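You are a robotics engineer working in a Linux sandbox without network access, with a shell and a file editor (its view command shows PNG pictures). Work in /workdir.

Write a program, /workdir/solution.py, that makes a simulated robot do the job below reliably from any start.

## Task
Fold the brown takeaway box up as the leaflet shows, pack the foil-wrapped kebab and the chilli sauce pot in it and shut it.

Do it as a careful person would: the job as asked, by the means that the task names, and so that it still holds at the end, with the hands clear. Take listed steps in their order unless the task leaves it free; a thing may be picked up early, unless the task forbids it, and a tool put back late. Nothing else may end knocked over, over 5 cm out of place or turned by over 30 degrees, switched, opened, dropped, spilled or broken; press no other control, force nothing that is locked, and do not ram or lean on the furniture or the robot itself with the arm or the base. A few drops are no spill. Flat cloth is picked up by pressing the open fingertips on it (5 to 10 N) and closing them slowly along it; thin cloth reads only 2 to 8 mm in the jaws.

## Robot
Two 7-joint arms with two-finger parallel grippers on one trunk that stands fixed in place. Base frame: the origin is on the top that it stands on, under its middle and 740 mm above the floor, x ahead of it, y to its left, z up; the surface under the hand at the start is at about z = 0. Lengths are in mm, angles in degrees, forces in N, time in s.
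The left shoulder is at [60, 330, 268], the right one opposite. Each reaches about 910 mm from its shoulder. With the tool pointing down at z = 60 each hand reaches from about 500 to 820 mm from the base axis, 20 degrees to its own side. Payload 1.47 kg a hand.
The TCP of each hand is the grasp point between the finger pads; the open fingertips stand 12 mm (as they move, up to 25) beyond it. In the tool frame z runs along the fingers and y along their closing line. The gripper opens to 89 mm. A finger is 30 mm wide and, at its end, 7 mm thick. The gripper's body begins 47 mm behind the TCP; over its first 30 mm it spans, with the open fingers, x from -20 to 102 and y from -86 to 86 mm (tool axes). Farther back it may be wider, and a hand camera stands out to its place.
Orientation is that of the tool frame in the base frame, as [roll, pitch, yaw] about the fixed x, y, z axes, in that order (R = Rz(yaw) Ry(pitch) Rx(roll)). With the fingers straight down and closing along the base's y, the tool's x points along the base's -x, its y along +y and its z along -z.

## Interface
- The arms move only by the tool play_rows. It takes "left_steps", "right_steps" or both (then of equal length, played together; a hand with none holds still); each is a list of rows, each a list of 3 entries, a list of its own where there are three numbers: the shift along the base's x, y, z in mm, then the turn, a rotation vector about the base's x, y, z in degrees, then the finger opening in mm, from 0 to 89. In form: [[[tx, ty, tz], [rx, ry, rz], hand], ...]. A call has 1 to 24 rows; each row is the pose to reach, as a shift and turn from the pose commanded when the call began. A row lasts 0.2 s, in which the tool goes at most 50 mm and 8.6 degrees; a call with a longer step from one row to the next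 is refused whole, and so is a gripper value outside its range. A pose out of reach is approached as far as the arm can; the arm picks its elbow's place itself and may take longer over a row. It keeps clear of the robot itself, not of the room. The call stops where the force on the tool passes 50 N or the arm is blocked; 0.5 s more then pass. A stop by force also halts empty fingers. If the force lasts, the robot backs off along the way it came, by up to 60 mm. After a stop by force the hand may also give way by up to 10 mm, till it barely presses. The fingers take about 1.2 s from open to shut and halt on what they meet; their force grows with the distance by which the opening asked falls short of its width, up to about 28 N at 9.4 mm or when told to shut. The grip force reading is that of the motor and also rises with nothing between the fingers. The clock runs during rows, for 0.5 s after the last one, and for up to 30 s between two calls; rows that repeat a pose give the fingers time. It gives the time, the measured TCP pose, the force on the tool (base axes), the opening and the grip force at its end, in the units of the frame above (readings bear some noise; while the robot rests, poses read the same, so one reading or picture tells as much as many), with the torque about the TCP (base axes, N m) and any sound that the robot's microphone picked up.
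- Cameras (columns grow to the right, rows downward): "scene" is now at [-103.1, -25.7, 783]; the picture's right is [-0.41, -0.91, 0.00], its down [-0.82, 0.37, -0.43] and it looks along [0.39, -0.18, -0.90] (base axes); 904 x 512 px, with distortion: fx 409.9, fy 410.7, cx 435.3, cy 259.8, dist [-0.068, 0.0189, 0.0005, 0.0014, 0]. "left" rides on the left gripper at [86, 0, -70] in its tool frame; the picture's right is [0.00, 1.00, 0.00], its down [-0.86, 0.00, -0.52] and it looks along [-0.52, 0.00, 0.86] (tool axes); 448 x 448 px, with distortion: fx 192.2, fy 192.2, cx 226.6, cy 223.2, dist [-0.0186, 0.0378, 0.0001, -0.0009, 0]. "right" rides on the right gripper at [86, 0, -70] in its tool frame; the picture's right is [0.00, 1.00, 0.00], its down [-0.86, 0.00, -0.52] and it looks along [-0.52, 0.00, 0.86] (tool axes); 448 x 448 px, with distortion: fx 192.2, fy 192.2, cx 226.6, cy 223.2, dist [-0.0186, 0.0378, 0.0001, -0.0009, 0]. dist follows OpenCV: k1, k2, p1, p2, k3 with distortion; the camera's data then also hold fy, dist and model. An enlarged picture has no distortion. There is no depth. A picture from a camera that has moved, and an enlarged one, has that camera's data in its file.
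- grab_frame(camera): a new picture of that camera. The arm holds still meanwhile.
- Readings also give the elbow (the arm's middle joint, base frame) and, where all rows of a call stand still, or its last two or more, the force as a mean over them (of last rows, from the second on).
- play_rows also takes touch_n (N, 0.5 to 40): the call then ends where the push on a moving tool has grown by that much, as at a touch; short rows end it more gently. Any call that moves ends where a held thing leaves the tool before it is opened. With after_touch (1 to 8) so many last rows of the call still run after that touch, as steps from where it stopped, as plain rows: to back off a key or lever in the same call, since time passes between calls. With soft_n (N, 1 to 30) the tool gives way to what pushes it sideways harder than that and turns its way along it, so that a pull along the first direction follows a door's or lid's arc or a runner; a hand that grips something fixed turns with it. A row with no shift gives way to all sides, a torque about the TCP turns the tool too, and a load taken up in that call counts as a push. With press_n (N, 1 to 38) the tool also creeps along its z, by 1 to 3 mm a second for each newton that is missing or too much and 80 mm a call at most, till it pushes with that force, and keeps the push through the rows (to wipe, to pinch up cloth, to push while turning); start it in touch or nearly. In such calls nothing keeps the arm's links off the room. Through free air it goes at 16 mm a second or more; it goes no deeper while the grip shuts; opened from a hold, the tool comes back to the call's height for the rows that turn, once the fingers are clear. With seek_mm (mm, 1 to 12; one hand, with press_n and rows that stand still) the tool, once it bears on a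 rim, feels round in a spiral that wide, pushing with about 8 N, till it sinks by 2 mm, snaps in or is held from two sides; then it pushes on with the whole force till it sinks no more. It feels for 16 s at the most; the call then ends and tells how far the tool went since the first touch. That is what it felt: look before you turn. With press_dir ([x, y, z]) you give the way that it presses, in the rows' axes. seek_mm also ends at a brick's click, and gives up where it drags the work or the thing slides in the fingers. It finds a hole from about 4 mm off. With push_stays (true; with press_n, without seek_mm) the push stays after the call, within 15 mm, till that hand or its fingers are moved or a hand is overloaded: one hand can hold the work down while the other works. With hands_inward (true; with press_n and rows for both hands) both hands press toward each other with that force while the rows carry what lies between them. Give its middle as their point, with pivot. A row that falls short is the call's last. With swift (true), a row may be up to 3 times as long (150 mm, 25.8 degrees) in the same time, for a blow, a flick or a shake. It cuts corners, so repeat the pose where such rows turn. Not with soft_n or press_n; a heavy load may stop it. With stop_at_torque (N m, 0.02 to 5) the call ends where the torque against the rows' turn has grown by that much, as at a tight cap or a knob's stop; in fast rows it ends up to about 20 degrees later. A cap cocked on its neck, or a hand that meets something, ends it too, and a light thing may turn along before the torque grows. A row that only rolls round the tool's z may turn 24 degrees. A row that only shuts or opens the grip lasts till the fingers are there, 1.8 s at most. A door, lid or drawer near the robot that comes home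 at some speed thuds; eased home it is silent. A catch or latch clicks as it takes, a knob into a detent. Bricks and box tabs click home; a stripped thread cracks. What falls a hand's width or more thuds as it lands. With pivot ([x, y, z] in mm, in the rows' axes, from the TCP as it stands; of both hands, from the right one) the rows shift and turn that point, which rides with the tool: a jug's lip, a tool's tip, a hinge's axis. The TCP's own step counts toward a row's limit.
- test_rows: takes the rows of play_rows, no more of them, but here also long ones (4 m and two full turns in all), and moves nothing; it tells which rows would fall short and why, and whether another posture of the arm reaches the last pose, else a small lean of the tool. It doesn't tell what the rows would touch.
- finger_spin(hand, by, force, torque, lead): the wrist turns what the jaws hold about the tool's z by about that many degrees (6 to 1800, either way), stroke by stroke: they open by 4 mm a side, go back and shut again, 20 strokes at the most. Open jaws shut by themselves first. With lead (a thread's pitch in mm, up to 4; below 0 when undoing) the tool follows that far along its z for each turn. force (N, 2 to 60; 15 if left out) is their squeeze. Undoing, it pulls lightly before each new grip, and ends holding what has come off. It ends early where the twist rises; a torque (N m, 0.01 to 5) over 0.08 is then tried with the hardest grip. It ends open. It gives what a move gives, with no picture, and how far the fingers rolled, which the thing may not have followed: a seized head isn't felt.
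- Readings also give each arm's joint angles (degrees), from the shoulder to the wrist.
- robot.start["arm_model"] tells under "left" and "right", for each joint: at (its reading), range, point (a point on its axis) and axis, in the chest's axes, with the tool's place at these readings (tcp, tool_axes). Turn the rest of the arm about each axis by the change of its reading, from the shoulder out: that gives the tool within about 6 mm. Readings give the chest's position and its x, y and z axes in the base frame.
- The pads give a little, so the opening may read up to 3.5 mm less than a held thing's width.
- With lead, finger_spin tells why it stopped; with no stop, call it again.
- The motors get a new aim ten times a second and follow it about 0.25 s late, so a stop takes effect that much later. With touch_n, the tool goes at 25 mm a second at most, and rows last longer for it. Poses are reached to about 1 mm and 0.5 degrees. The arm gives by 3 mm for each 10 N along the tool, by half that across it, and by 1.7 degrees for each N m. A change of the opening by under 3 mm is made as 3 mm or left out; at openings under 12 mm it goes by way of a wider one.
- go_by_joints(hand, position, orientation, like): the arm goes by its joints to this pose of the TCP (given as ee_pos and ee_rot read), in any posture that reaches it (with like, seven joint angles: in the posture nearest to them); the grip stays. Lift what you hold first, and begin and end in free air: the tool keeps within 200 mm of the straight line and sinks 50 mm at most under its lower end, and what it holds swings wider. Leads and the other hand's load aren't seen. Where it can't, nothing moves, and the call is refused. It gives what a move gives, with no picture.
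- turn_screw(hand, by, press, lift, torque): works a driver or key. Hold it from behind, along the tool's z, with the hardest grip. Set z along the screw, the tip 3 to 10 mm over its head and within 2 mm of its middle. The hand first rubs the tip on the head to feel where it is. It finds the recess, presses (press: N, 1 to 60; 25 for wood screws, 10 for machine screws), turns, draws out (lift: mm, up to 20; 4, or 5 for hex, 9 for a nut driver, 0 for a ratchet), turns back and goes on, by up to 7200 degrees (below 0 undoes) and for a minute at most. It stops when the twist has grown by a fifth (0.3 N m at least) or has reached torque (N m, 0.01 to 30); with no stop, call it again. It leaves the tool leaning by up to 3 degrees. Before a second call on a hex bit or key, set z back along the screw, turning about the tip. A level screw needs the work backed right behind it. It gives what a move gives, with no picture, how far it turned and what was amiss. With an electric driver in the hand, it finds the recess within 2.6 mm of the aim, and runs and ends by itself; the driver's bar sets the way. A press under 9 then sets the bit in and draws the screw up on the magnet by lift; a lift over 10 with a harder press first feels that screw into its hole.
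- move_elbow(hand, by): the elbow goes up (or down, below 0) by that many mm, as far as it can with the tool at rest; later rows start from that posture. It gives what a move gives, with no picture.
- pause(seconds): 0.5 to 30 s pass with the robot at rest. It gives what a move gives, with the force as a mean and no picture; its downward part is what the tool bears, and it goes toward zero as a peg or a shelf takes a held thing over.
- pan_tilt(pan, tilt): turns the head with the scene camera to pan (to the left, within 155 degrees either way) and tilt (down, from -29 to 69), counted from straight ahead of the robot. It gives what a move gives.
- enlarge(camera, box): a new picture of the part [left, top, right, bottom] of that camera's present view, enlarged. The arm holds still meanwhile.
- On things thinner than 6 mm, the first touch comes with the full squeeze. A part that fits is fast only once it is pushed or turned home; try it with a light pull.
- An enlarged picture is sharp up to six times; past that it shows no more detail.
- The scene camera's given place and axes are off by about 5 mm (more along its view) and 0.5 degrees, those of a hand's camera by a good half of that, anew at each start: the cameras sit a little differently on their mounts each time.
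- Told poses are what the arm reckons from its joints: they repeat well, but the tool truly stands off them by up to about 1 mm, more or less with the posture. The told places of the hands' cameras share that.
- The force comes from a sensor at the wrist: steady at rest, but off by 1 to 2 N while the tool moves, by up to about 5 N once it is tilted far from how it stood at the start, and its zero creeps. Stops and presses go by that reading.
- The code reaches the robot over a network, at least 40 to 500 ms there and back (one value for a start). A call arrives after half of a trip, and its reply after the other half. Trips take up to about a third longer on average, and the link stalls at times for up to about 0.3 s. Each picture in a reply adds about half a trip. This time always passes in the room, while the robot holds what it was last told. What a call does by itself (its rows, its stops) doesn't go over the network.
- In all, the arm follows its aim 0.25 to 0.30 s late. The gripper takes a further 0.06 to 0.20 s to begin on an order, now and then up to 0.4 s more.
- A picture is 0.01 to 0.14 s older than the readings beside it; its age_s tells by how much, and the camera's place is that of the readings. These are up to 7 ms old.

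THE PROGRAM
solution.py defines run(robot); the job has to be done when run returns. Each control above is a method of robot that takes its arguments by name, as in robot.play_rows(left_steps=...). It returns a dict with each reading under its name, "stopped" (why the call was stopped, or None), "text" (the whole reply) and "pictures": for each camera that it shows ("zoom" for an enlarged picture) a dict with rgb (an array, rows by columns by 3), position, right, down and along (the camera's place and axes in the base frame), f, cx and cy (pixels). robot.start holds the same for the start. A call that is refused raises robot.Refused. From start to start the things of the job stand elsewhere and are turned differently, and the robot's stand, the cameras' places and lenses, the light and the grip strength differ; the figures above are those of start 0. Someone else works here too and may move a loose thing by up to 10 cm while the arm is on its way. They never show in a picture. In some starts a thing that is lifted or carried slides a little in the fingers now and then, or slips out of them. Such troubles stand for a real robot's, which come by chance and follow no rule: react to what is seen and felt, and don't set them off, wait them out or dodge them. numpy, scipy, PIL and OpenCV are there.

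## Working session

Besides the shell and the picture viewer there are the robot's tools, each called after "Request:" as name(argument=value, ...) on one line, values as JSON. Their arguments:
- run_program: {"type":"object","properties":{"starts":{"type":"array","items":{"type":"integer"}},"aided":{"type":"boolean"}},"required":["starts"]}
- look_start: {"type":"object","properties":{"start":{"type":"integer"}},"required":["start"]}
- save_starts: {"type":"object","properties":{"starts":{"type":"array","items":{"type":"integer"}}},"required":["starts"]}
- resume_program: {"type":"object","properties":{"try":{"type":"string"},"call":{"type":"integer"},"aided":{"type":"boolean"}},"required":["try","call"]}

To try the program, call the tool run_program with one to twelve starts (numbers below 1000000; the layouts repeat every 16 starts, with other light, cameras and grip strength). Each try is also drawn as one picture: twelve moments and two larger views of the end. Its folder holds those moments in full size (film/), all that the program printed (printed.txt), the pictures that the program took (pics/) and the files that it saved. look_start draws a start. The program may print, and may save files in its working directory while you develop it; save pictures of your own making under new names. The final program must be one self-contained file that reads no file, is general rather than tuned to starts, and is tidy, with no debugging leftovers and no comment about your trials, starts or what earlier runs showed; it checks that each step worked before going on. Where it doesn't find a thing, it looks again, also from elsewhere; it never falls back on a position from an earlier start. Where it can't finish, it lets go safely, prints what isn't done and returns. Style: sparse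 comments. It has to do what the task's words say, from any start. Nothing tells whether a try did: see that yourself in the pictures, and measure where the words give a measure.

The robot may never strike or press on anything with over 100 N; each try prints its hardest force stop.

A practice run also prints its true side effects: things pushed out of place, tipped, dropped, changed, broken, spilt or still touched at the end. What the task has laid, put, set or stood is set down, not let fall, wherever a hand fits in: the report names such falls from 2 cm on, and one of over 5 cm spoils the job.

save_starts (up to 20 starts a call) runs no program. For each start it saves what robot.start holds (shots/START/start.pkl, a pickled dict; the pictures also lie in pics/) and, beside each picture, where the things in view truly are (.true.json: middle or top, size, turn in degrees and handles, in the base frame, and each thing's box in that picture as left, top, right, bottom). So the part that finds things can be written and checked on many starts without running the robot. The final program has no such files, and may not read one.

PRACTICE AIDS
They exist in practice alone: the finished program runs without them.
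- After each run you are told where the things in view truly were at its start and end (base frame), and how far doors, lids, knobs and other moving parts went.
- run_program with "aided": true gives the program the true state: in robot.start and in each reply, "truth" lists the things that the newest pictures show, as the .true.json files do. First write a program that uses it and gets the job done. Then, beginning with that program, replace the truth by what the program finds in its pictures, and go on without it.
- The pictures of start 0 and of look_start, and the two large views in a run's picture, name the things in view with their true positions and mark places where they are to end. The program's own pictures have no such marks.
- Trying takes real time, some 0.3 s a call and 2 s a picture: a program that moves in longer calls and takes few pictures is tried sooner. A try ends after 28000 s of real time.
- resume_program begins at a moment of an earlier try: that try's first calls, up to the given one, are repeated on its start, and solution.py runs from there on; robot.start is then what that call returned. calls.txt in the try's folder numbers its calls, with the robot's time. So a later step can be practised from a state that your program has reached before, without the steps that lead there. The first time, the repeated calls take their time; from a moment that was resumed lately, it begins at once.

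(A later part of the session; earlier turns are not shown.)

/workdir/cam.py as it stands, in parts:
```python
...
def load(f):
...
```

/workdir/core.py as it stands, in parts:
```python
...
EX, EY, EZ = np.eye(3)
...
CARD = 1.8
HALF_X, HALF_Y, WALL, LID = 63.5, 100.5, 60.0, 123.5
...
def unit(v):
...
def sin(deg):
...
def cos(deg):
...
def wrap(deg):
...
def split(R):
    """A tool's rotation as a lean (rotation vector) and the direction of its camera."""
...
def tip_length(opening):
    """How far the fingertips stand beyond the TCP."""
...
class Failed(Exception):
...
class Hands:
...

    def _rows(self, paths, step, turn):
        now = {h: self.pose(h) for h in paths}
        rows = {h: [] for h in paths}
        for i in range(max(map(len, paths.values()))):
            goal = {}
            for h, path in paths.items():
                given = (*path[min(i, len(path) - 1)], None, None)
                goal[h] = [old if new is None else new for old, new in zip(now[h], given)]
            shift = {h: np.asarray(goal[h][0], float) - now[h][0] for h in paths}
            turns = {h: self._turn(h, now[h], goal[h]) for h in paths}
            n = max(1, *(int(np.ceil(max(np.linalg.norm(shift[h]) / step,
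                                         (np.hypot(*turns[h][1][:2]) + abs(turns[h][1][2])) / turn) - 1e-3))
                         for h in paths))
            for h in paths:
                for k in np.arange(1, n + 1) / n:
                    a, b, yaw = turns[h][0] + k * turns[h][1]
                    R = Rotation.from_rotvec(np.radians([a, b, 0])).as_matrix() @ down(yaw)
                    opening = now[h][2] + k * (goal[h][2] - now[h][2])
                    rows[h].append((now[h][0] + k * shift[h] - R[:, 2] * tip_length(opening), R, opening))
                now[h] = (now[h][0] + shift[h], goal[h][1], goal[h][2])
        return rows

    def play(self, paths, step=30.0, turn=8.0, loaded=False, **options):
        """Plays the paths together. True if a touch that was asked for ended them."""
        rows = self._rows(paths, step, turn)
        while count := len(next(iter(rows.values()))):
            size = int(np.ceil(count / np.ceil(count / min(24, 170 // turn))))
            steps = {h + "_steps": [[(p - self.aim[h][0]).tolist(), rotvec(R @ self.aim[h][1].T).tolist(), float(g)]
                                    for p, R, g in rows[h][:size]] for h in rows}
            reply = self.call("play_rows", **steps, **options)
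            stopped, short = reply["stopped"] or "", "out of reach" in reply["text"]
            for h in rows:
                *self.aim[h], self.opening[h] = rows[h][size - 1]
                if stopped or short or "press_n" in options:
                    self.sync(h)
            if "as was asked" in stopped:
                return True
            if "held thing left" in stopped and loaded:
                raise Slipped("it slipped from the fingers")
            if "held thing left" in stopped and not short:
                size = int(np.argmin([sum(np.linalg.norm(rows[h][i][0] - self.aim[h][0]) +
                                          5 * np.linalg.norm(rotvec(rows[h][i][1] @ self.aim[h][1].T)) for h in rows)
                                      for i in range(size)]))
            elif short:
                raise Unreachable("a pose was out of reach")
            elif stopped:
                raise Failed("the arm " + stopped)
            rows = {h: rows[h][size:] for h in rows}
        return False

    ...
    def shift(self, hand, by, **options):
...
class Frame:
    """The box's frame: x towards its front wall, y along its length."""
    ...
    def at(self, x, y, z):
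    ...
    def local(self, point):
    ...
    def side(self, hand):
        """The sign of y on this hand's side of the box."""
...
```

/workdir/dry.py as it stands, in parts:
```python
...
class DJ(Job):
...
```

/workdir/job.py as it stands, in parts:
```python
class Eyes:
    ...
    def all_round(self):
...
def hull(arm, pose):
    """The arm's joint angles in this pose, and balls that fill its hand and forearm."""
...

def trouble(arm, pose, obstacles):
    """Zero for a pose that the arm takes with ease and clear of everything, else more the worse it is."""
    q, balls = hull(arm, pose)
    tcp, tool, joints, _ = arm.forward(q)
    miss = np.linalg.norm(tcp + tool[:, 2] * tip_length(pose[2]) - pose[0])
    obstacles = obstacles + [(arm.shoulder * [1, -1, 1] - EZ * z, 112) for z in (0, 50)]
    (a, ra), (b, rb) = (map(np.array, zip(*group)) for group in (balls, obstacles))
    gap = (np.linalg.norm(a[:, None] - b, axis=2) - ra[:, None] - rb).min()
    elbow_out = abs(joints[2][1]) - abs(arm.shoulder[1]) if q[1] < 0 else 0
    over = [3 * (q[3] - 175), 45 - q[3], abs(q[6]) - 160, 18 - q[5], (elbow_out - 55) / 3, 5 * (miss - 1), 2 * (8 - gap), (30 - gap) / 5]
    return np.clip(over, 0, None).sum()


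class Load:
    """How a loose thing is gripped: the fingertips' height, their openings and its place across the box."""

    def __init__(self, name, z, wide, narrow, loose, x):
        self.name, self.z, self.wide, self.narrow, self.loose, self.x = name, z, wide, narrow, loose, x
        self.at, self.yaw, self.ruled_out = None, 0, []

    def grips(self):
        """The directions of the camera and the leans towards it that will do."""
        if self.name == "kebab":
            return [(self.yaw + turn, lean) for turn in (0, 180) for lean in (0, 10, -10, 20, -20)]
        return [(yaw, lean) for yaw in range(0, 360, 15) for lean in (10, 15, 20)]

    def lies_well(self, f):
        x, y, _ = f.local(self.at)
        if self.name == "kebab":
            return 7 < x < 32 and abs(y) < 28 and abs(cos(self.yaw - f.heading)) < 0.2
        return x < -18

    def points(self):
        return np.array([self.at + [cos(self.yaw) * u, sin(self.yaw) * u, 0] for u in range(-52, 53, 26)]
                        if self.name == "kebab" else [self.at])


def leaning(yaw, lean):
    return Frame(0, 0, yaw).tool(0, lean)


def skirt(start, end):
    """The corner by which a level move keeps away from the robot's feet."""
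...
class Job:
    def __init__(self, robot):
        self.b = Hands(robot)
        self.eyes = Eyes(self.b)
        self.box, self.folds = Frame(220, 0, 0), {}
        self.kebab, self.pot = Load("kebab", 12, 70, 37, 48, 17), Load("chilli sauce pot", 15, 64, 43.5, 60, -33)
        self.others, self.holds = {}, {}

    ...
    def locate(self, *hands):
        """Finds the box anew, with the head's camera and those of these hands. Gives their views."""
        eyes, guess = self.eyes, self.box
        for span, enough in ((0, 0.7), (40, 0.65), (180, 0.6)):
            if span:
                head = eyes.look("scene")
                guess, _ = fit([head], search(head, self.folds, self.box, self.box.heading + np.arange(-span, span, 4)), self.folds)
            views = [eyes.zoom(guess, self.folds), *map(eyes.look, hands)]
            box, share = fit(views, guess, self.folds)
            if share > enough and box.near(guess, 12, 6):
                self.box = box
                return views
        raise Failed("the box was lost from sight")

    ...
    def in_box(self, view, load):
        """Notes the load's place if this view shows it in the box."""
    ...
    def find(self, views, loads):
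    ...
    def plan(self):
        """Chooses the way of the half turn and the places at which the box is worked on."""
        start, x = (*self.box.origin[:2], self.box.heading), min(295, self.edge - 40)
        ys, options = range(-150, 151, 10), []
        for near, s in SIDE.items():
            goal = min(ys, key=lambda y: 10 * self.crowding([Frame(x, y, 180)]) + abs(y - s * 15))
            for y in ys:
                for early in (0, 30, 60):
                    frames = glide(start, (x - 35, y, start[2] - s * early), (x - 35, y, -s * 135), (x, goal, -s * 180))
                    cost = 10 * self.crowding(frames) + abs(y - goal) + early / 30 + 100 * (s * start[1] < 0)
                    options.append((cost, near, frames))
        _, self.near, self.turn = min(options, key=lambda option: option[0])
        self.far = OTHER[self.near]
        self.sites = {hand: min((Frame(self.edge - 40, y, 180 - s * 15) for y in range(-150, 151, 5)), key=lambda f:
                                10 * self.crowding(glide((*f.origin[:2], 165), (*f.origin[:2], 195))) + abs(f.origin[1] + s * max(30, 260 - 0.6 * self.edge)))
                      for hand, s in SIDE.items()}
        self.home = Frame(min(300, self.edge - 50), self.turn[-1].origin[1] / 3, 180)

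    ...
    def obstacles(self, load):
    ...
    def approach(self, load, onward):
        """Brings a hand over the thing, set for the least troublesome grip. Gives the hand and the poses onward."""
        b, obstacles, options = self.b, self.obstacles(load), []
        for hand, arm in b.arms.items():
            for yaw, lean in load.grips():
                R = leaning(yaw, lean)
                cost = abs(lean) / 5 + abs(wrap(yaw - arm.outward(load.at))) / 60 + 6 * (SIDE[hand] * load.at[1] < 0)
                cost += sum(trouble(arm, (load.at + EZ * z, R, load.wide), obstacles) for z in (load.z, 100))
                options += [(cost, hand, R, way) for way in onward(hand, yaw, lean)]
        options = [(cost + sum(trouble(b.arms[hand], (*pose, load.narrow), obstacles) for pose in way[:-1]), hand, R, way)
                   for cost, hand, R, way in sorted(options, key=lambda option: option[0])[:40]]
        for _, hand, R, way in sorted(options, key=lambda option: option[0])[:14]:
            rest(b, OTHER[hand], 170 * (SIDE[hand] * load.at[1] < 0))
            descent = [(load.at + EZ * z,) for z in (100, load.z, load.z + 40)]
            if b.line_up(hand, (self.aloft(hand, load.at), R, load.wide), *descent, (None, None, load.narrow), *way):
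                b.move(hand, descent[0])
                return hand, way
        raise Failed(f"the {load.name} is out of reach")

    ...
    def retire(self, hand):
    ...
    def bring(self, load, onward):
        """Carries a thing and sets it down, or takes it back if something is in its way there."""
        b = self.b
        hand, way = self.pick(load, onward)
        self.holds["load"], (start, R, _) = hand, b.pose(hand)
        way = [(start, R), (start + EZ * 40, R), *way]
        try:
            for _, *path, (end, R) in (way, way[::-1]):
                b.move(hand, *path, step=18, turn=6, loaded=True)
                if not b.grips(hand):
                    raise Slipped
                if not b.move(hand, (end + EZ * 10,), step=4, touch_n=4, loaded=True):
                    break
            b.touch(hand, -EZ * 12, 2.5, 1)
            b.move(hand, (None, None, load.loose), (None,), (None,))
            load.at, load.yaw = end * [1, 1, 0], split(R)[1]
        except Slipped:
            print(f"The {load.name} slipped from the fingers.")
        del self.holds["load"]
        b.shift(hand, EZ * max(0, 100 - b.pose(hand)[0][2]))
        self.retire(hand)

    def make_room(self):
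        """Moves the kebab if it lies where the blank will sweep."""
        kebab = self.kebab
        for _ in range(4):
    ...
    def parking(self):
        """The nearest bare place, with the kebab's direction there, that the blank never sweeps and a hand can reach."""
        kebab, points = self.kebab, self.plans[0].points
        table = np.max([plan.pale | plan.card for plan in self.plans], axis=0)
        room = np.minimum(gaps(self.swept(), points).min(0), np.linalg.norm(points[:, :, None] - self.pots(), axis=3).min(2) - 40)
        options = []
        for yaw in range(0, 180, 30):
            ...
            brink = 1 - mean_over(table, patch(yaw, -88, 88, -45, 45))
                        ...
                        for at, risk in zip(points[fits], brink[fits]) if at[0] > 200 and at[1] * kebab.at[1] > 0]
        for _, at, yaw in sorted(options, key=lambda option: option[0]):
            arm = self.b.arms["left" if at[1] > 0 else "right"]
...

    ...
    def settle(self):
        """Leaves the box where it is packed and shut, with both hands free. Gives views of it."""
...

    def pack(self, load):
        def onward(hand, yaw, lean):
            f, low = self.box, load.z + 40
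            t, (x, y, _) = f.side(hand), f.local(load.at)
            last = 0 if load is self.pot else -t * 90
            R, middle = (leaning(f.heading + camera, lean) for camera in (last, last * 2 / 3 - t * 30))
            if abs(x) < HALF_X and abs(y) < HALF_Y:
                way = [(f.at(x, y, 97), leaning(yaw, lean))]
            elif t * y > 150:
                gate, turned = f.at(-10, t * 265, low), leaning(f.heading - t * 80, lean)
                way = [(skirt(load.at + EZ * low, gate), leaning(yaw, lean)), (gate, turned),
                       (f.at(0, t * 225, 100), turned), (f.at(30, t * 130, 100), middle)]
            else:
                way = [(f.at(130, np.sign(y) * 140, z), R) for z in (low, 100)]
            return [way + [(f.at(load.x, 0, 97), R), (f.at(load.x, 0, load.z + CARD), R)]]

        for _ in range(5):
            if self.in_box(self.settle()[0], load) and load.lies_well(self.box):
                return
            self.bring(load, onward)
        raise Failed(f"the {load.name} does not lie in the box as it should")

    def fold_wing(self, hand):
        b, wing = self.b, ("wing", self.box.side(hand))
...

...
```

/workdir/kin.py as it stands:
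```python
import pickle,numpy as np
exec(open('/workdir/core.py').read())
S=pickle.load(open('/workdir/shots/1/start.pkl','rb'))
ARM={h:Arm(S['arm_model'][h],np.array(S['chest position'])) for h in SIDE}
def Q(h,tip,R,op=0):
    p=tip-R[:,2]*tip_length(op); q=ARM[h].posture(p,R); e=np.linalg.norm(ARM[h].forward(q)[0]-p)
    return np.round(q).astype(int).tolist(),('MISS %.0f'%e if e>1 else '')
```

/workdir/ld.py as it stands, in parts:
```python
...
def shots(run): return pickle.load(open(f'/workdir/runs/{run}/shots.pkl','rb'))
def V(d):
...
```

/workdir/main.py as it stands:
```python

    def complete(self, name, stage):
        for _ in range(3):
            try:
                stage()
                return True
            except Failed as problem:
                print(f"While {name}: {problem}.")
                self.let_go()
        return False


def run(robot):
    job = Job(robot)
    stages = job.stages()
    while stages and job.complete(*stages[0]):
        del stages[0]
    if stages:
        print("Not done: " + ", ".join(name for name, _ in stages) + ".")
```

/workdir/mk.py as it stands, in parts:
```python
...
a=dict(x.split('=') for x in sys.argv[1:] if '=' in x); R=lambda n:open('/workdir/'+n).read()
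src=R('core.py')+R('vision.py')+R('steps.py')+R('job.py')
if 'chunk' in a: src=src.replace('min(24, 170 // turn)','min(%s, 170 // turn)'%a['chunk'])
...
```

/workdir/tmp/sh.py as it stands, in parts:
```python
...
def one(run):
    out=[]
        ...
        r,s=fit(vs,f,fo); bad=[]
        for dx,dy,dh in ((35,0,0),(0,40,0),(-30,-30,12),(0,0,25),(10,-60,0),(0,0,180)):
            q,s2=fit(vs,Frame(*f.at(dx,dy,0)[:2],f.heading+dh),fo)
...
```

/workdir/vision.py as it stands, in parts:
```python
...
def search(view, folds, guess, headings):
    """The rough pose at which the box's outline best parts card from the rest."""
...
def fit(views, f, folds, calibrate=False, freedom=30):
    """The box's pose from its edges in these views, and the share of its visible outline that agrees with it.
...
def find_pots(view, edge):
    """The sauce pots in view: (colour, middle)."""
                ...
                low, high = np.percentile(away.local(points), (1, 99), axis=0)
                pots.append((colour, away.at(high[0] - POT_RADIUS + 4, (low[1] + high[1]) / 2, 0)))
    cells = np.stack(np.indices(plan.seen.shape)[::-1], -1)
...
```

```bash
cd /workdir && sed -i 's/(180, 0.6))/(88, 0.6))/' job.py && sed -i 's/,(0,0,180)):/,(0,0,60)):/' tmp/sh.py && python3 tmp/sh.py 2>&1 | sed 's/np.float64//g' | tail -22; cat > tmp/a.py <<'EOF'
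exec(open('/workdir/ld.py').read())
for d in shots('062_start4'):
    if d['n'] in (256,293,320,327,341,353,365):
        v=V(d); print(d['n'],[(c,np.round(a[:2]-d['truth']['chilli sauce pot']['centre'][:2],1)) for c,a in find_pots(v,385) if c=='red'])
for d in shots('062_start8'):
    if d['n'] in (271,275):
        v=V(d); f=Frame(*d['box']); g=Frame(*d['guess']); q=search(v,d['folds'],g,g.heading+np.arange(-88,88,4)); r,s=fit([v],q,d['folds']); print(d['n'],f.local(q.origin).round(),f.local(r.origin).round(1),wrap(r.heading-f.heading),s)
EOF
python3 tmp/a.py
```

```text
106 true share pct [0.7   0.755 0.92  0.975] false [0.14  0.335 0.48  0.77 ]
start13 74 2 0.7 [0.1, 0.9] ((0.11), 0, 0, 25)
start13 77 2 0.72 [0.0, 0.8] ((0.13), 0, 0, 25)
start13 80 2 0.7 [0.1, 0.7] ((0.12), 0, 0, 25)
start13 82 3 0.71 [1.4, 1.1] ((0.12), 0, 0, 25)
start13 85 3 0.73 [1.3, 1.1] ((0.11), 0, 0, 25)
start13 88 3 0.72 [1.3, 1.1] ((0.14), 0, 0, 25)
start14 216 8 0.99 [0.3, 6.6] ((0.77), 0, 40, 0)
start8 213 8 0.96 [0.2, -6.0] ((0.73), 10, -60, 0)
256 [('red', array([-1. , -2.4]))]
293 [('red', array([-0.7, -2.2]))]
320 [('red', array([-0.4, -4.2]))]
327 [('red', array([ 0.9, -5.9]))]
341 [('red', array([ 1.2, -5.3]))]
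353 [('red', array([ 0.8, -5.1]))]
365 [('red', array([ 0.2, -5.3]))]
271 [-1. -3.  0.] [-1.5  2.3  0. ] 0.2954122647868189 0.9938080495356038
275 [-1. -3.  0.] [-0.7  2.6  0. ] -0.044942138088799766 0.9876160990712074
```

```bash
cd /workdir && cat > sub.py <<'EOF'
def sub(fn,a,b,n=1):
    fn='/workdir/'+fn; s=open(fn).read(); assert s.count(a)>=1,(fn,a); assert n==0 or s.count(a)==n,(fn,a,s.count(a)); open(fn,'w').write(s.replace(a,b))
EOF
python3 - <<'EOF'
from sub import sub
sub('job.py','((0, 0.7), (40, 0.65), (88, 0.6))','((0, 0.65), (40, 0.6), (88, 0.55))')
sub('vision.py','POT_RADIUS + 4,','POT_RADIUS + 2.5,')
sub('core.py','''    def _rows(self, paths, step, turn):
        now = {h: self.pose(h) for h in paths}
''','''    def _rows(self, paths, step, turn, start=None):
        now = {h: start or self.pose(h) for h in paths}
''')
sub('core.py','''    def play(self, paths''','''    def between(self, hand, start, path):
        """Some of the poses that a hand would pass through."""
        return [(p + R[:, 2] * tip_length(opening), R, opening) for p, R, opening in self._rows({hand: path}, 70, 30, start)[hand]]

    def play(self, paths''')
sub('job.py','''def trouble(arm, pose, obstacles):
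    """Zero for a pose that the arm takes with ease and clear of everything, else more the worse it is."""
    q, balls = hull(arm, pose)
''','''def trouble(arm, pose, obstacles, cargo=()):
    """Zero for a pose that the arm takes with ease and clear of everything, else more the worse it is."""
    q, balls = hull(arm, pose)
    balls += [(pose[0] + pose[1][:, 0] * along, 20) for along in cargo]
''')
sub('job.py','''    """How a loose thing is gripped: the fingertips' height, their openings and its place across the box."""

    def __init__(self, name, z, wide, narrow, loose, x):
        self.name, self.z, self.wide, self.narrow, self.loose, self.x = name, z, wide, narrow, loose, x
        self.at, self.yaw, self.ruled_out = None, 0, []
''','''    """How a loose thing is gripped: the fingertips' height, their openings and its place across the box."""

    def __init__(self, name, z, wide, narrow, loose, x):
        self.name, self.z, self.wide, self.narrow, self.loose, self.x = name, z, wide, narrow, loose, x
        self.spine = range(-52, 53, 26) if name == "kebab" else [0]
        self.at, self.yaw, self.ruled_out = None, 0, []
''')
sub('job.py','''        return np.array([self.at + [cos(self.yaw) * u, sin(self.yaw) * u, 0] for u in range(-52, 53, 26)]
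                        if self.name == "kebab" else [self.at])''','''        return np.array([self.at + [cos(self.yaw) * u, sin(self.yaw) * u, 0] for u in self.spine])''')
sub('job.py','for lean in (10, 15, 20)]','for lean in (10, 15)]')
sub('job.py','Load("chilli sauce pot", 15,','Load("chilli sauce pot", 9,')
sub('job.py','''        options = [(cost + sum(trouble(b.arms[hand], (*pose, load.narrow), obstacles) for pose in way[:-1]), hand, R, way)
                   for cost, hand, R, way in sorted(options, key=lambda option: option[0])[:40]]
        for _, hand, R, way in sorted(options, key=lambda option: option[0])[:14]:
''','''        lifted = load.at + EZ * (load.z + 40)
        options = [(cost + sum(trouble(b.arms[hand], pose, obstacles, load.spine) + pose[0][2] / 200
                               for pose in b.between(hand, (lifted, R, load.narrow), way[:-1])), hand, R, way)
                   for cost, hand, R, way in cheapest(options, 60)]
        for _, hand, R, way in cheapest(options, 14):
''')
sub('job.py','''def leaning(yaw, lean):''','''def cheapest(options, count=None):
    return sorted(options, key=lambda option: option[0])[:count]


def leaning(yaw, lean):''')
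sub('job.py','_, self.near, self.turn = min(options, key=lambda option: option[0])','_, self.near, self.turn = cheapest(options)[0]')
sub('job.py','sorted(options, key=lambda option: option[0]):','cheapest(options):',2)
sub('job.py','''        """Carries a thing and sets it down, or takes it back if something is in its way there."""''','''        """Carries a thing and sets it down, or takes it back if something is in its way there. False if it slips."""''')
sub('job.py','''        except Slipped:
            print(f"The {load.name} slipped from the fingers.")
        del self.holds["load"]
        b.shift(hand, EZ * max(0, 100 - b.pose(hand)[0][2]))
        self.retire(hand)
''','''        except Slipped:
            print(f"The {load.name} slipped from the fingers.")
            load.fell = True
        del self.holds["load"]
        b.shift(hand, EZ * max(0, 100 - b.pose(hand)[0][2]))
        self.retire(hand)
        if load.fell:
            self.find(self.eyes.all_round(), [load])
''')
sub('job.py',' False if it slips."""','"""')
sub('job.py','''        self.holds["load"], (start, R, _) = hand, b.pose(hand)''','''        self.holds["load"], load.fell, (start, R, _) = hand, False, b.pose(hand)''')
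sub('job.py','self.at, self.yaw, self.ruled_out = None, 0, []','self.at, self.yaw, self.ruled_out, self.fell = None, 0, [], False')
s=open('job.py').read(); i=s.index('    def pack(self, load):'); k=s.index('    def fold_wing(self')
open('job.py','w').write(s[:i]+'''    def pack(self, load):
        def onward(hand, yaw, lean):
            f, low, high = self.box, load.z + 40, load.z + 83
            t, (x, y, _) = f.side(hand), f.local(load.at)
            last = 0 if load is self.pot else -t * 90
            first = leaning(yaw, lean)
            R, middle, turned = (leaning(f.heading + camera, lean) for camera in (last, last * 2 / 3 - t * 30, -t * 80))
            ways = [[(f.at(x, y, high), first), (f.at(45, np.clip(y, -60, 60), high), R)]]
            if abs(x) > HALF_X or abs(y) > HALF_Y:
                gate, corner = f.at(-10, t * 265, low), f.at(130, np.sign(y) * 140, low)
                ways.append([(gate, turned), (f.at(0, t * 225, high), turned), (f.at(30, t * 130, high), middle)]
                            if t * y > 150 else [(corner, R), (corner + EZ * 43, R)])
                ways[-1][:0] = [(skirt(load.at + EZ * low, gate), first), (gate, first)] if t * y > 150 else [(corner, first)]
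            return [way + [(f.at(load.x, 0, high), R), (f.at(load.x, 0, load.z + CARD), R)] for way in ways[np.hypot(x, y) > 240:]]

        for attempt in range(6):
            if self.in_box(self.settle()[0], load) and load.lies_well(self.box) and not load.fell:
                return
            self.bring(load, onward)
        raise Failed(f"the {load.name} does not lie in the box as it should")

'''+s[k:])
EOF
cat dry.py
```

```text
# dry run of the whole job, without physics: python3 dry.py LAYOUT [verbose]
import sys,pickle
exec(open('/workdir/kin.py').read())
for n in ('vision','steps','job'): exec(open(f'/workdir/{n}.py').read())
LAY={0:((226,-112,22),(216,-458,-158),(33,112)),8:((217,-112,-32),(285,-443,137),(171,158)),9:((265,-114,-20),(183,-478,14),(158,138)),12:((203,-92,-28),(189,-533,73),(164,214)),
1:((207,136,1),(280,-190,116),(213,473)),2:((210,133,20),(185,-164,165),(166,462)),3:((223,172,13),(234,-106,-3),(191,482)),4:((233,170,-25),(200,-164,83),(187,456)),5:((240,123,-9),(324,-135,-71),(198,460)),
6:((246,185,7),(240,-250,29),(159,508)),7:((222,207,9),(171,-240,-18),(156,563)),10:((217,190,-19),(193,-187,-135),(194,546)),11:((236,120,-4),(113,-177,54),(221,621)),14:((227,124,-27),(92,-166,-64),(281,561)),
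13:((159,113,-9),(184,-204,149),(178,561)),15:((184,177,8),(247,-222,56),(235,566))}
class Dry(Hands):
    def __init__(s):
        class R: start=S
        super().__init__(R); s.last=dict(S); s.log={}; s.qs={}; s.qq={}
        for h in SIDE: s.last[h+'_contact_force']=[0,0,0]
    def measured(s,h): return s.aim[h] if hasattr(s,'aim') else super().measured(h)
    def width(s,h): return s.opening[h]+4.8
    def force(s,h): s.k=getattr(s,'k',0)+1; return np.array([9.,0,0])*(s.k%2==0)
    def touch(s,h,by,*a,**k): s.shift(h,np.asarray(by)*.55); return True
    def note(s,h,q):
        import inspect
        st=[f.function for f in inspect.stack(0)]; name=next(n for n in st[2:] if n not in('call','play','move','shift','touch','press','leave','swing','grip','hold','pinch','<lambda>'))
        tcp,R,J,_=ARM[h].forward(q); s.qs[h]=(tcp,R,J); s.qq[h]=q
        balls=lambda tcp,R,J:[(tcp+R@a,r) for a,r in (((0,0,0),20),((0,40,-45),25),((0,-40,-45),25),((0,0,-80),45),((0,0,-135),48),((80,0,-65),28))]+[(J[3]+(J[5]-J[3])*k,52) for k in(.4,.7,1)]+[(J[6],52)]
        B=balls(tcp,R,J); gap=lambda O:min(np.linalg.norm(a-b)-r-t for a,r in B for b,t in O)
        v=[q[3],-q[3],abs(q[6]),-q[5],abs(J[2][1])-330 if q[1]<0 else 0,-gap(ROBOT),-gap(balls(*s.qs[OTHER[h]])) if OTHER[h] in s.qs else -99,max(abs(b[1])+r for b,r in B)]
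        key=(s.stage,name,h[0]); s.log[key]=np.maximum(s.log.get(key,v),v)
    def call(s,name,**k):
        if name=='go_by_joints':
            h=k['hand']; q0=s.qq.get(h,ARM[h].posture(*s.aim[h],0)); q1=np.array(k['like'])
            for a in np.linspace(0,1,9)[1:]: s.note(h,q0+(q1-q0)*a)
            s.aim[h]=(np.array(k['position']),Rotation.from_euler('xyz',k['orientation'],degrees=True).as_matrix())
        if name=='play_rows':
            for h in SIDE:
                rows=k.get(h+'_steps',[])
                for i,(t,r,g) in enumerate(rows):
                    assert np.linalg.norm(np.array(t)-(rows[i-1][0] if i else 0))<=50
                    if i%2==0 or i==len(rows)-1: s.note(h,ARM[h].posture(s.aim[h][0]+t,Rotation.from_rotvec(np.radians(r)).as_matrix()@s.aim[h][1],s.qq[h][2] if h in s.qq else 0))
        return dict(stopped=None,text='every row is in reach')
class DJ(Job):
    def __init__(s,n):
        class R: start=S
        super().__init__(R); s.b=Dry(); box,k,c=LAY[n]; s.box=Frame(*box); s.kebab.at=np.array([*k[:2],0.]); s.kebab.yaw=k[2]; s.pot.at=np.array([*c,0.])
        A=n in(0,8,9,12); o=50*(n in(13,15)); s.edge=385-o
        s.others={x:np.array([x-o,190 if A else 490-o,0.]) for x in (285,85)}
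        class P: pass
        p=P(); p.points=grid(-40,s.edge-4,-740,740,2.5); y=p.points[...,1]; p.pale=p.card=(y>(-750 if A else -450-o))&(y<(450 if A else 750-o)); s.plans=[p]
        class E:
            bias=np.zeros(3)
            def look(s,c): return None
        s.eyes=E()
        for h in SIDE: s.b.aim[h]=(np.array([360,SIDE[h]*345,312.]),down(0))
    def locate(s,*a,**k): return [None]
    def confirm(s,*a): pass
    def in_box(s,v,l): return np.linalg.norm(l.at-s.box.origin)<80
    def angle(s,*a,**k): return 90
    def spot(s,v,l): return []
    def approach(s,load,onward):
        h,way=super().approach(load,onward); l,y=split(s.b.pose(h)[1]); print('  ',load.name[:5],h,'%.0f lean %.0f'%(y,np.cross(l,EZ)@[cos(y),sin(y),0]),'cost %.0f'%sum(trouble(s.b.arms[h],(load.at+EZ*z,s.b.pose(h)[1],load.wide),s.obstacles(load)) for z in (load.z,100)),'to',np.round(way[-1][0]).tolist()); return h,way
    def pin_base(s):
        return super().pin_base()
if __name__=='__main__':
  for n in map(int,sys.argv[1].split(',')):
    j=DJ(n); print('LAYOUT',n)
    for i,(name,fn) in enumerate(j.stages()[1:int(sys.argv[2]) if len(sys.argv)>2 else 99],1):
        j.b.stage=i
        try: fn()
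        except Failed as e: print('   FAILED',i,e)
        if i==1: print('  ',j.near,'turn',j.turn[-1].origin[:2],'gap %.0f'%(gaps(j.swept(),j.pots()).min()-23.5),{h:f.origin[:2].tolist() for h,f in j.sites.items()},j.home.origin[:2].round())
    for key,v in j.b.log.items():
        w=[f'{n} {abs(x) if n in("J4min",) else (-x if n in("J6","robot","arms") else x):.0f}' for n,x,l in zip(('J4','J4min','J7','J6','elbow','robot','arms','y'),v,(176,-40,165,-12,70,-5,-5,465 if n in(0,8,9,12) and key[2]=='l' else 720)) if x>l]
        if w and key[0] in (1,2,9,10): print('     ',*key,'|',', '.join(w))
```

```bash
cd /workdir && python3 - <<'EOF'
from sub import sub
s=open('job.py').read(); i=s.index('            ways = [[(f.at(x, y, high), first)'); k=s.index('        for attempt in range(6):')
open('job.py','w').write(s[:i]+'''            gate, corner, ways = f.at(-10, t * 265, low), f.at(130, np.sign(y) * 140, low), []
            if np.hypot(x, y) < 240:
                ways.append([(f.at(x, y, high), first), (f.at(45, np.clip(y, -60, 60), high), R)])
            if t * y > 150:
                ways.append([(skirt(load.at + EZ * low, gate), first), (gate, first), (gate, turned),
                             (f.at(0, t * 225, high), turned), (f.at(30, t * 130, high), middle)])
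            elif abs(x) > HALF_X or abs(y) > HALF_Y:
                ways.append([(corner, first), (corner, R), (corner + EZ * (high - low), R)])
            return [way + [(f.at(load.x, 0, high), R), (f.at(load.x, 0, load.z + CARD), R)] for way in ways]

'''+s[k:].replace('for attempt in range(6)','for _ in range(6)'))
EOF
cat > tmp/pk.py <<'EOF'
import sys,time
sys.argv=['x']; __name__='x'
exec(open('/workdir/dry.py').read())
import multiprocessing as mp
def one(a):
    n,what,at,yaw=a
    j=DJ(n); j.plan(); j.box=j.home; j.folds={'front':90,'back':90,**{(k,t):90 for k in('front ear','back ear','side','inner') for t in(-1,1)}}
    l=j.pot if what=='p' else j.kebab
    if what=='p': j.kebab.at=j.box.at(17,0,0); j.kebab.yaw=90
    if at is not None: l.at=j.box.at(*at,0) if len(at)==2 else np.array(at,float); l.yaw=yaw
    res={}
    class Done(Exception): pass
    def bring(load,onward):
        t=time.time(); hand,way=Job.approach(j,load,onward); t=time.time()-t; R=j.b.pose(hand)[1]; obs=j.obstacles(load); arm=j.b.arms[hand]
        poses=[(load.at+EZ*z,R,load.wide) for z in(100,60,30,load.z)]
        poses+=[(p+r[:,2]*tip_length(o),r,o) for p,r,o in j.b._rows({hand:way[:-1]},20,8,(load.at+EZ*(load.z+40),R,load.narrow))[hand]]
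        O,ro=map(np.array,zip(*obs)); G=[];Q=[]
        for i,p in enumerate(poses):
            q,B=hull(arm,p); B+=[(p[0]+p[1][:,0]*u,20) for u in load.spine if i>3]; A,ra=map(np.array,zip(*B)); D=np.linalg.norm(A[:,None]-O,axis=2)-ra[:,None]-ro
            G.append((D.min(),i,np.unravel_index(D.argmin(),D.shape)[0])); Q.append(q)
        Q=np.array(Q); lean,y=split(R)
        res['s']='%d %s %s y%s: %s cam %.0f lean %.0f n%d pick gap %.0f way gap %.0f@%d/%d b%d J4 %.0f J6 %.0f J7 %.0f %.1fs'%(n,what,np.round(j.box.local(load.at)[:2]).astype(int).tolist(),load.yaw,hand[0],y,np.hypot(*lean[:2]),len(way),min(G[:4])[0],min(G[4:])[0],min(G[4:])[1],len(G),min(G[4:])[2],Q[:,3].max(),Q[:,5].min(),abs(Q[:,6]).max(),t)
        raise Done
    j.bring=bring; j.in_box=lambda v,l:False
    try: j.pack(l)
    except Done: pass
    return res['s']
T=[(n,'p',None,0) for n in (0,8,9,12,1,11,14,13)]+[(n,'k',None,0) for n in (0,8,12,6)]
T+=[(4,'p',p,0) for p in((3,-150),(0,-128),(0,-200),(10,150),(100,0),(100,-100),(-30,50),(30,-75))]+[(4,'k',p,y) for p,y in(((0,180),0),((0,150),30),((0,190),90),((110,50),90),((110,120),120),((-20,0),90),((0,0),70))]
for r in mp.Pool(2).map(one,T): print(r)
EOF
time python3 tmp/pk.py
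```

```text
Traceback (most recent call last):
  File "/workdir/tmp/pk.py", line 30, in <module>
    for r in mp.Pool(2).map(one,T): print(r)
             ~~~~~~~~~~~~~~^^^^^^^
_pickle.PicklingError: Can't pickle <function one at 0x7fca688939c0>: import of module 'x' failed

real	0m0.672s
user	0m0.786s
sys	0m0.088s
```

```bash
cd /workdir && sed -i "s/^sys.argv=.*//; s|^exec(open('/workdir/dry.py').read())|exec(open('/workdir/dry.py').read().split(\"if __name__\")[0])|" tmp/pk.py && time python3 tmp/pk.py
```

```text
multiprocessing.pool.RemoteTraceback: 
"""
Traceback (most recent call last):
  File "/workdir/tmp/pk.py", line 25, in one
    try: j.pack(l)
         ~~~~~~^^^
  File "<string>", line 578, in pack
  File "/workdir/tmp/pk.py", line 14, in bring
    t=time.time(); hand,way=Job.approach(j,load,onward); t=time.time()-t; R=j.b.pose(hand)[1]; obs=j.obstacles(load); arm=j.b.arms[hand]
                            ~~~~~~~~~~~~^^^^^^^^^^^^^^^
  File "<string>", line 295, in approach
  File "<string>", line 6, in rest
  File "<string>", line 242, in swing
  File "<string>", line 29, in call
  File "<string>", line 25, in note
AttributeError: 'Dry' object has no attribute 'stage'
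"""

The above exception was the direct cause of the following exception:

Traceback (most recent call last):
  File "/workdir/tmp/pk.py", line 30, in <module>
    for r in mp.Pool(2).map(one,T): print(r)
             ~~~~~~~~~~~~~~^^^^^^^
AttributeError: 'Dry' object has no attribute 'stage'

real	0m12.546s
user	0m10.360s
sys	0m0.179s
```

```bash
cd /workdir && sed -i "s/j=DJ(n); j.plan()/j=DJ(n); j.b.stage=9; j.plan()/" tmp/pk.py && time python3 tmp/pk.py 2>&1 | tail -30
```

```text
0 p [267, -139] y0: r cam 30 lean 15 n5 pick gap 18 way gap 7@47/48 b6 J4 148 J6 30 J7 114 1.5s
8 p [129, -185] y0: r cam -165 lean 15 n5 pick gap 30 way gap 7@23/24 b6 J4 148 J6 30 J7 114 1.3s
9 p [142, -165] y0: r cam 180 lean 15 n5 pick gap 30 way gap 7@20/21 b6 J4 148 J6 30 J7 114 1.3s
12 p [136, -241] y0: r cam -30 lean 15 n5 pick gap 20 way gap 7@53/54 b6 J4 148 J6 30 J7 114 1.7s
1 p [87, -470] y0: l cam 45 lean 15 n7 pick gap 21 way gap 7@58/59 b6 J4 168 J6 32 J7 109 3.1s
11 p [79, -618] y0: l cam 75 lean 15 n7 pick gap 89 way gap 0@11/69 b16 J4 169 J6 32 J7 109 3.5s
14 p [19, -558] y0: l cam 75 lean 15 n7 pick gap 32 way gap -3@7/65 b16 J4 169 J6 32 J7 109 3.4s
13 p [107, -558] y0: l cam 45 lean 15 n7 pick gap 64 way gap 7@63/64 b6 J4 170 J6 32 J7 108 3.4s
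0 k [84, 431] y-158: r cam -158 lean 20 n7 pick gap 22 way gap -5@64/68 b16 J4 171 J6 31 J7 168 0.9s
8 k [15, 416] y137: r cam -43 lean 0 n7 pick gap 16 way gap 11@38/46 b19 J4 172 J6 24 J7 108 0.9s
12 k [111, 506] y73: r cam 73 lean 10 n7 pick gap 37 way gap 3@36/40 b16 J4 172 J6 34 J7 157 1.1s
6 k [60, 253] y29: r cam 29 lean 10 n7 pick gap 9 way gap 2@26/35 b20 J4 174 J6 37 J7 81 0.5s
4 p [3, -150] y0: r cam 120 lean 15 n4 pick gap 12 way gap 7@21/22 b6 J4 143 J6 32 J7 108 1.3s
4 p [0, -128] y0: r cam 165 lean 15 n4 pick gap -15 way gap -3@4/17 b0 J4 143 J6 32 J7 108 1.2s
4 p [0, -200] y0: r cam 120 lean 15 n4 pick gap 58 way gap 7@21/22 b6 J4 143 J6 32 J7 108 1.4s
4 p [10, 150] y0: l cam -120 lean 15 n4 pick gap 13 way gap 7@21/22 b6 J4 144 J6 32 J7 109 1.4s
4 p [100, 0] y0: r cam 165 lean 15 n5 pick gap 7 way gap 7@28/29 b6 J4 150 J6 30 J7 108 1.3s
4 p [100, -100] y0: r cam 165 lean 15 n4 pick gap 25 way gap 7@15/16 b6 J4 143 J6 32 J7 108 1.2s
4 p [-30, 50] y0: r cam 180 lean 15 n4 pick gap -19 way gap 7@15/16 b6 J4 159 J6 19 J7 119 1.1s
4 p [30, -75] y0: r cam 135 lean 15 n4 pick gap -13 way gap -7@4/20 b3 J4 143 J6 32 J7 108 1.2s
4 k [0, 180] y0: r cam 0 lean 0 n7 pick gap 0 way gap 11@29/37 b19 J4 169 J6 23 J7 101 0.6s
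4 k [0, 150] y30: l cam -150 lean 0 n4 pick gap -10 way gap -4@5/19 b16 J4 142 J6 41 J7 77 0.6s
4 k [0, 190] y90: r cam 90 lean 10 n7 pick gap 22 way gap 3@22/26 b16 J4 170 J6 21 J7 119 0.7s
4 k [110, 50] y90: r cam 90 lean 10 n4 pick gap -6 way gap 3@9/14 b20 J4 153 J6 36 J7 31 0.6s
4 k [110, 120] y120: l cam -60 lean 0 n4 pick gap -9 way gap 11@10/16 b19 J4 142 J6 33 J7 37 0.6s
4 k [-20, 0] y90: l cam -90 lean 0 n4 pick gap -14 way gap -14@4/13 b10 J4 144 J6 29 J7 39 0.3s
4 k [0, 0] y70: l cam -110 lean 10 n4 pick gap -10 way gap 7@6/12 b2 J4 136 J6 39 J7 45 0.3s
real	0m23.029s
user	0m44.238s
sys	0m0.223s
```

```bash
cd /workdir && python3 - <<'EOF'
from sub import sub
sub('job.py','(pose[0] + pose[1][:, 0] * along, 20)','(pose[0] + unit(pose[1][:, 0] * [1, 1, 0]) * along, 20)')
sub('job.py','load.narrow), way[:-1])), hand','load.narrow), way)), hand')
sub('tmp/pk.py','p[1][:,0]*u,20','unit(p[1][:,0]*[1,1,0])*u,20')
sub('tmp/pk.py','{hand:way[:-1]}','{hand:way}')
EOF
python3 tmp/pk.py 2>&1 | tail -30; ./cl.py 056_start0 'close_on|bring' lr 40 | cut -c1-120 | tail -12
```

```text
0 p [267, -139] y0: r cam 30 lean 15 n5 pick gap 18 way gap -13@52/53 b9 J4 149 J6 21 J7 114 1.7s
8 p [129, -185] y0: r cam -165 lean 15 n5 pick gap 30 way gap -13@28/29 b9 J4 149 J6 21 J7 114 1.5s
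9 p [142, -165] y0: r cam 180 lean 15 n5 pick gap 30 way gap -13@25/26 b9 J4 149 J6 21 J7 114 1.5s
12 p [136, -241] y0: r cam -30 lean 15 n5 pick gap 20 way gap -13@58/59 b9 J4 149 J6 21 J7 114 1.9s
1 p [87, -470] y0: l cam 45 lean 15 n7 pick gap 21 way gap -13@63/64 b9 J4 168 J6 24 J7 109 3.2s
11 p [79, -618] y0: l cam 75 lean 15 n7 pick gap 89 way gap -13@73/74 b9 J4 169 J6 24 J7 109 3.6s
14 p [19, -558] y0: l cam 75 lean 15 n7 pick gap 32 way gap -13@69/70 b9 J4 169 J6 24 J7 109 3.6s
13 p [107, -558] y0: l cam 30 lean 10 n7 pick gap 54 way gap -6@65/66 b9 J4 172 J6 24 J7 117 3.6s
0 k [84, 431] y-158: r cam -158 lean 20 n7 pick gap 22 way gap -6@72/73 b2 J4 171 J6 11 J7 168 1.0s
8 k [15, 416] y137: r cam -43 lean 0 n7 pick gap 16 way gap -1@50/51 b2 J4 172 J6 24 J7 108 0.9s
12 k [111, 506] y73: r cam 73 lean 0 n7 pick gap 7 way gap -1@44/45 b2 J4 174 J6 25 J7 150 1.1s
6 k [60, 253] y29: r cam 29 lean 10 n7 pick gap 9 way gap -4@39/40 b9 J4 174 J6 37 J7 81 0.6s
4 p [3, -150] y0: r cam 120 lean 15 n4 pick gap 12 way gap -13@26/27 b9 J4 144 J6 24 J7 108 1.5s
4 p [0, -128] y0: r cam 165 lean 15 n4 pick gap -15 way gap -13@21/22 b9 J4 144 J6 24 J7 108 1.4s
4 p [0, -200] y0: r cam 120 lean 15 n4 pick gap 58 way gap -13@26/27 b9 J4 144 J6 24 J7 108 1.7s
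4 p [10, 150] y0: l cam -120 lean 15 n4 pick gap 13 way gap -13@26/27 b9 J4 145 J6 24 J7 109 1.7s
4 p [100, 0] y0: l cam -165 lean 10 n4 pick gap 9 way gap -6@18/19 b9 J4 153 J6 24 J7 117 1.4s
4 p [100, -100] y0: r cam 165 lean 15 n4 pick gap 25 way gap -13@20/21 b9 J4 144 J6 24 J7 108 1.4s
4 p [-30, 50] y0: r cam 180 lean 15 n4 pick gap -19 way gap -13@20/21 b9 J4 159 J6 19 J7 119 1.4s
4 p [30, -75] y0: r cam 135 lean 15 n4 pick gap -13 way gap -13@24/25 b9 J4 144 J6 24 J7 108 1.4s
4 k [0, 180] y0: r cam 0 lean 0 n7 pick gap 0 way gap -1@41/42 b2 J4 169 J6 23 J7 101 0.8s
4 k [0, 150] y30: l cam -150 lean 0 n4 pick gap -10 way gap -4@5/24 b16 J4 144 J6 28 J7 77 0.8s
4 k [0, 190] y90: r cam 90 lean 10 n4 pick gap 22 way gap -3@22/23 b2 J4 169 J6 16 J7 97 0.8s
4 k [110, 50] y90: l cam -90 lean 0 n4 pick gap -8 way gap -1@18/19 b5 J4 144 J6 27 J7 37 0.8s
4 k [110, 120] y120: l cam -60 lean 0 n4 pick gap -9 way gap -1@20/21 b5 J4 144 J6 28 J7 37 0.7s
4 k [-20, 0] y90: l cam -90 lean 0 n4 pick gap -14 way gap -14@4/18 b10 J4 144 J6 28 J7 39 0.4s
4 k [0, 0] y70: l cam -110 lean 0 n4 pick gap -8 way gap -1@16/17 b5 J4 144 J6 28 J7 58 0.4s
281 pick l [-238,-369,300] f[0.3,-0.0,0.1] w0.0 r [263,-145,100] f[0.2,0.2,1.2] w64.0 
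290 pick l [-237,-369,300] f[0.2,0.1,0.2] w0.0 r [204,-78,100] f[-0.1,0.5,1.5] w64.0 
292 close_on l [-237,-369,300] f[0.3,-0.0,0.3] w0.0 r [205,-77,42] f[0.0,0.0,1.5] w64.0 
293 close_on l [-237,-369,300] f[0.2,-0.0,0.5] w0.0 r [205,-75,16] f[-0.3,0.5,1.5] w64.0 
294 close_on l [-237,-369,300] f[0.3,-0.0,0.3] w0.0 r [204,-77,19] f[0.1,0.8,1.3] w46.4 
295 bring l [-238,-369,300] f[0.3,0.1,0.4] w0.0 r [152,-124,56] f[0.1,-0.0,-0.9] w46.4 
296 bring l [-238,-368,300] f[0.4,0.2,0.4] w0.0 r [-32,-2,97] f[0.2,-0.2,-1.5] w46.4 
297 bring l [-237,-369,300] f[0.4,0.1,0.4] w0.0 r [-32,-2,27] f[-0.2,0.0,-1.3] w46.4 
298 touch l [-237,-369,300] f[0.3,-0.0,0.5] w0.0 r [-32,-3,18] f[-0.1,0.2,-1.2] w46.4 
299 bring l [-237,-369,300] f[0.5,0.2,0.4] w0.0 r [-32,-2,15] f[0.1,0.2,-1.3] w59.5 
300 bring l [-238,-369,300] f[0.4,0.1,0.5] w0.0 r [-31,-2,99] f[-0.3,-0.2,-1.4] w59.5 
301 retire l [-238,-369,300] f[0.4,-0.0,0.4] w0.0 r [-31,-2,300] f[0.2,-0.2,-1.1] w59.5 
```

```bash
cd /workdir && ./mk.py run=062_start4 begin=10
```

```text
resume at call 247
```

Request:
resume_program(try="062_start4", call=247, aided=true)

```text
start 4: the program ran to its end; ended at 1162 s after 289 calls; force stops 0; side effects: none; picture: runs/063_start4/film.png
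truly, at the start (base frame, mm): brown takeaway box middle [233.0, 170.0, 1.0], turned 65.0 degrees; foil-wrapped kebab middle [200.0, -164.0, 15.0], turned 83.0 degrees; brown takeaway box inside top [229.0, 171.0, 2.0], turned 65.0 degrees; chilli sauce pot middle [187.0, 456.0, 14.0], turned 82.0 degrees; brown takeaway box front wall middle [317.0, 130.0, 1.0], turned to 0.0 degrees (shut 90.0, open 0.0); brown takeaway box right front ear middle [370.0, 246.0, 1.0], turned to -0.0 degrees (shut 90.0, open 0.0); brown takeaway box left front ear middle [263.0, 16.0, 1.0], turned to -0.0 degrees (shut 90.0, open 0.0); pickle pot middle [85.0, 490.0, 14.0], turned 90.0 degrees; brown takeaway box right outer wall middle [288.0, 288.0, 1.0], turned to 0.0 degrees (shut 90.0, open 0.0); brown takeaway box right wall top middle [302.0, 318.0, 1.0], turned to 0.0 degrees (shut 90.0, open 0.0); brown takeaway box left outer wall middle [177.0, 51.0, 1.0], turned to 0.0 degrees (shut 90.0, open 0.0); brown takeaway box right inner wall middle [315.0, 347.0, 1.0], turned to 0.0 degrees (shut 90.0, open 0.0); brown takeaway box left wall top middle [164.0, 22.0, 1.0], turned to 0.0 degrees (shut 90.0, open 0.0); garlic sauce pot middle [285.0, 490.0, 14.0], turned 90.0 degrees; brown takeaway box left inner wall middle [150.0, -7.0, 1.0], turned to 0.0 degrees (shut 90.0, open 0.0); brown takeaway box back wall middle [148.0, 209.0, 1.0], turned to -0.0 degrees (shut 90.0, open 0.0)
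truly, at the end (base frame, mm): brown takeaway box middle [311.0, 10.0, 1.0], turned -87.0 degrees; foil-wrapped kebab middle [293.0, 34.0, 17.0], turned 93.0 degrees; brown takeaway box inside top [315.0, 11.0, 2.0], turned -87.0 degrees; chilli sauce pot middle [291.0, 145.0, 14.0], turned 51.0 degrees; brown takeaway box left lid wing middle [366.0, 129.0, 126.0], turned to 1.2 degrees (shut 90.0, open 0.0); brown takeaway box right lid wing middle [379.0, -101.0, 126.0], turned to 1.2 degrees (shut 90.0, open 0.0); garlic sauce pot middle [285.0, 490.0, 14.0], turned 90.0 degrees; brown takeaway box tuck flap middle [371.0, 14.0, 213.0], turned to 0.7 degrees (shut 90.0, open 0.0); brown takeaway box left wall top middle [306.0, 109.0, 61.0], turned to 88.3 degrees (shut 90.0, open 0.0); brown takeaway box right wall top middle [317.0, -88.0, 61.0], turned to 87.8 degrees (shut 90.0, open 0.0); brown takeaway box left outer wall middle [306.0, 111.0, 31.0], turned to 89.6 degrees (shut 90.0, open 0.0); brown takeaway box left inner wall middle [306.0, 106.0, 32.0], turned to 91.1 degrees (shut 90.0, open 0.0); brown takeaway box right outer wall middle [317.0, -90.0, 31.0], turned to 89.6 degrees (shut 90.0, open 0.0); brown takeaway box lid middle [373.0, 14.0, 123.0], turned to 0.5 degrees (shut 90.0, open 0.0); brown takeaway box left front ear middle [271.0, 107.0, 30.0], turned to 89.6 degrees (shut 90.0, open 0.0); brown takeaway box right inner wall middle [317.0, -86.0, 32.0], turned to 92.1 degrees (shut 90.0, open 0.0)
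truly, parts that move: brown takeaway box front wall turns from 90 (shut) to 0 (open) degrees: 0 at the start, -0.3 to 150.6 on the way, 89.7 at the end; brown takeaway box right front ear turns from 90 (shut) to 0 (open) degrees: -0 at the start, -23.9 to 152.2 on the way, 89.6 at the end; brown takeaway box left front ear turns from 90 (shut) to 0 (open) degrees: -0 at the start, -23.9 to 150.9 on the way, 89.6 at the end; brown takeaway box right outer wall turns from 90 (shut) to 0 (open) degrees: 0 at the start, -1.1 to 90.4 on the way, 89.6 at the end; brown takeaway box right wall top turns from 90 (shut) to 0 (open) degrees: 0 at the start, -0.2 to 102 on the way, 87.8 at the end; brown takeaway box left outer wall turns from 90 (shut) to 0 (open) degrees: 0 at the start, -0.1 to 90.4 on the way, 89.6 at the end; brown takeaway box right inner wall turns from 90 (shut) to 0 (open) degrees: 0 at the start, 0 to 105.9 on the way, 92.1 at the end; brown takeaway box left wall top turns from 90 (shut) to 0 (open) degrees: 0 at the start, 0 to 102.2 on the way, 88.3 at the end
The chilli sauce pot slipped from the fingers.
 #288 spot chilli [-1.9 13.3] 
 #294 spot chilli [-2.6 13.8] 
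!! 10 #356 the chilli sauce pot could not be picked up @ pick back=90? front=90? Lbackear=90? Lfrontear=90 Linner=91 Louter=90 Lwalltop=88 Rbackear=90? Rfrontear=90? Rinner=92 Router=90 Rwalltop=88
 #363 loc lr 11.8 8.3 -3.0 > 0.0 0.1 0.0 [0.93, 0.93, 0.93]
!! 10 #448 the chilli sauce pot could not be picked up @ pick back=90? front=90? Lbackear=90? Lfrontear=90 Linner=91 Louter=90 Lwalltop=88 Rbackear=90? Rfrontear=90? Rinner=92 Router=90 Rwalltop=88
!! 10 #536 the chilli sauce pot could not be picked up @ pick back=90? front=90? Lbackear=90? Lfrontear=90 Linner=91 Louter=90 Lwalltop=88 Rbackear=90? Rfrontear=90? Rinner=92 Router=90 Rwalltop=88
GAVE UP
```

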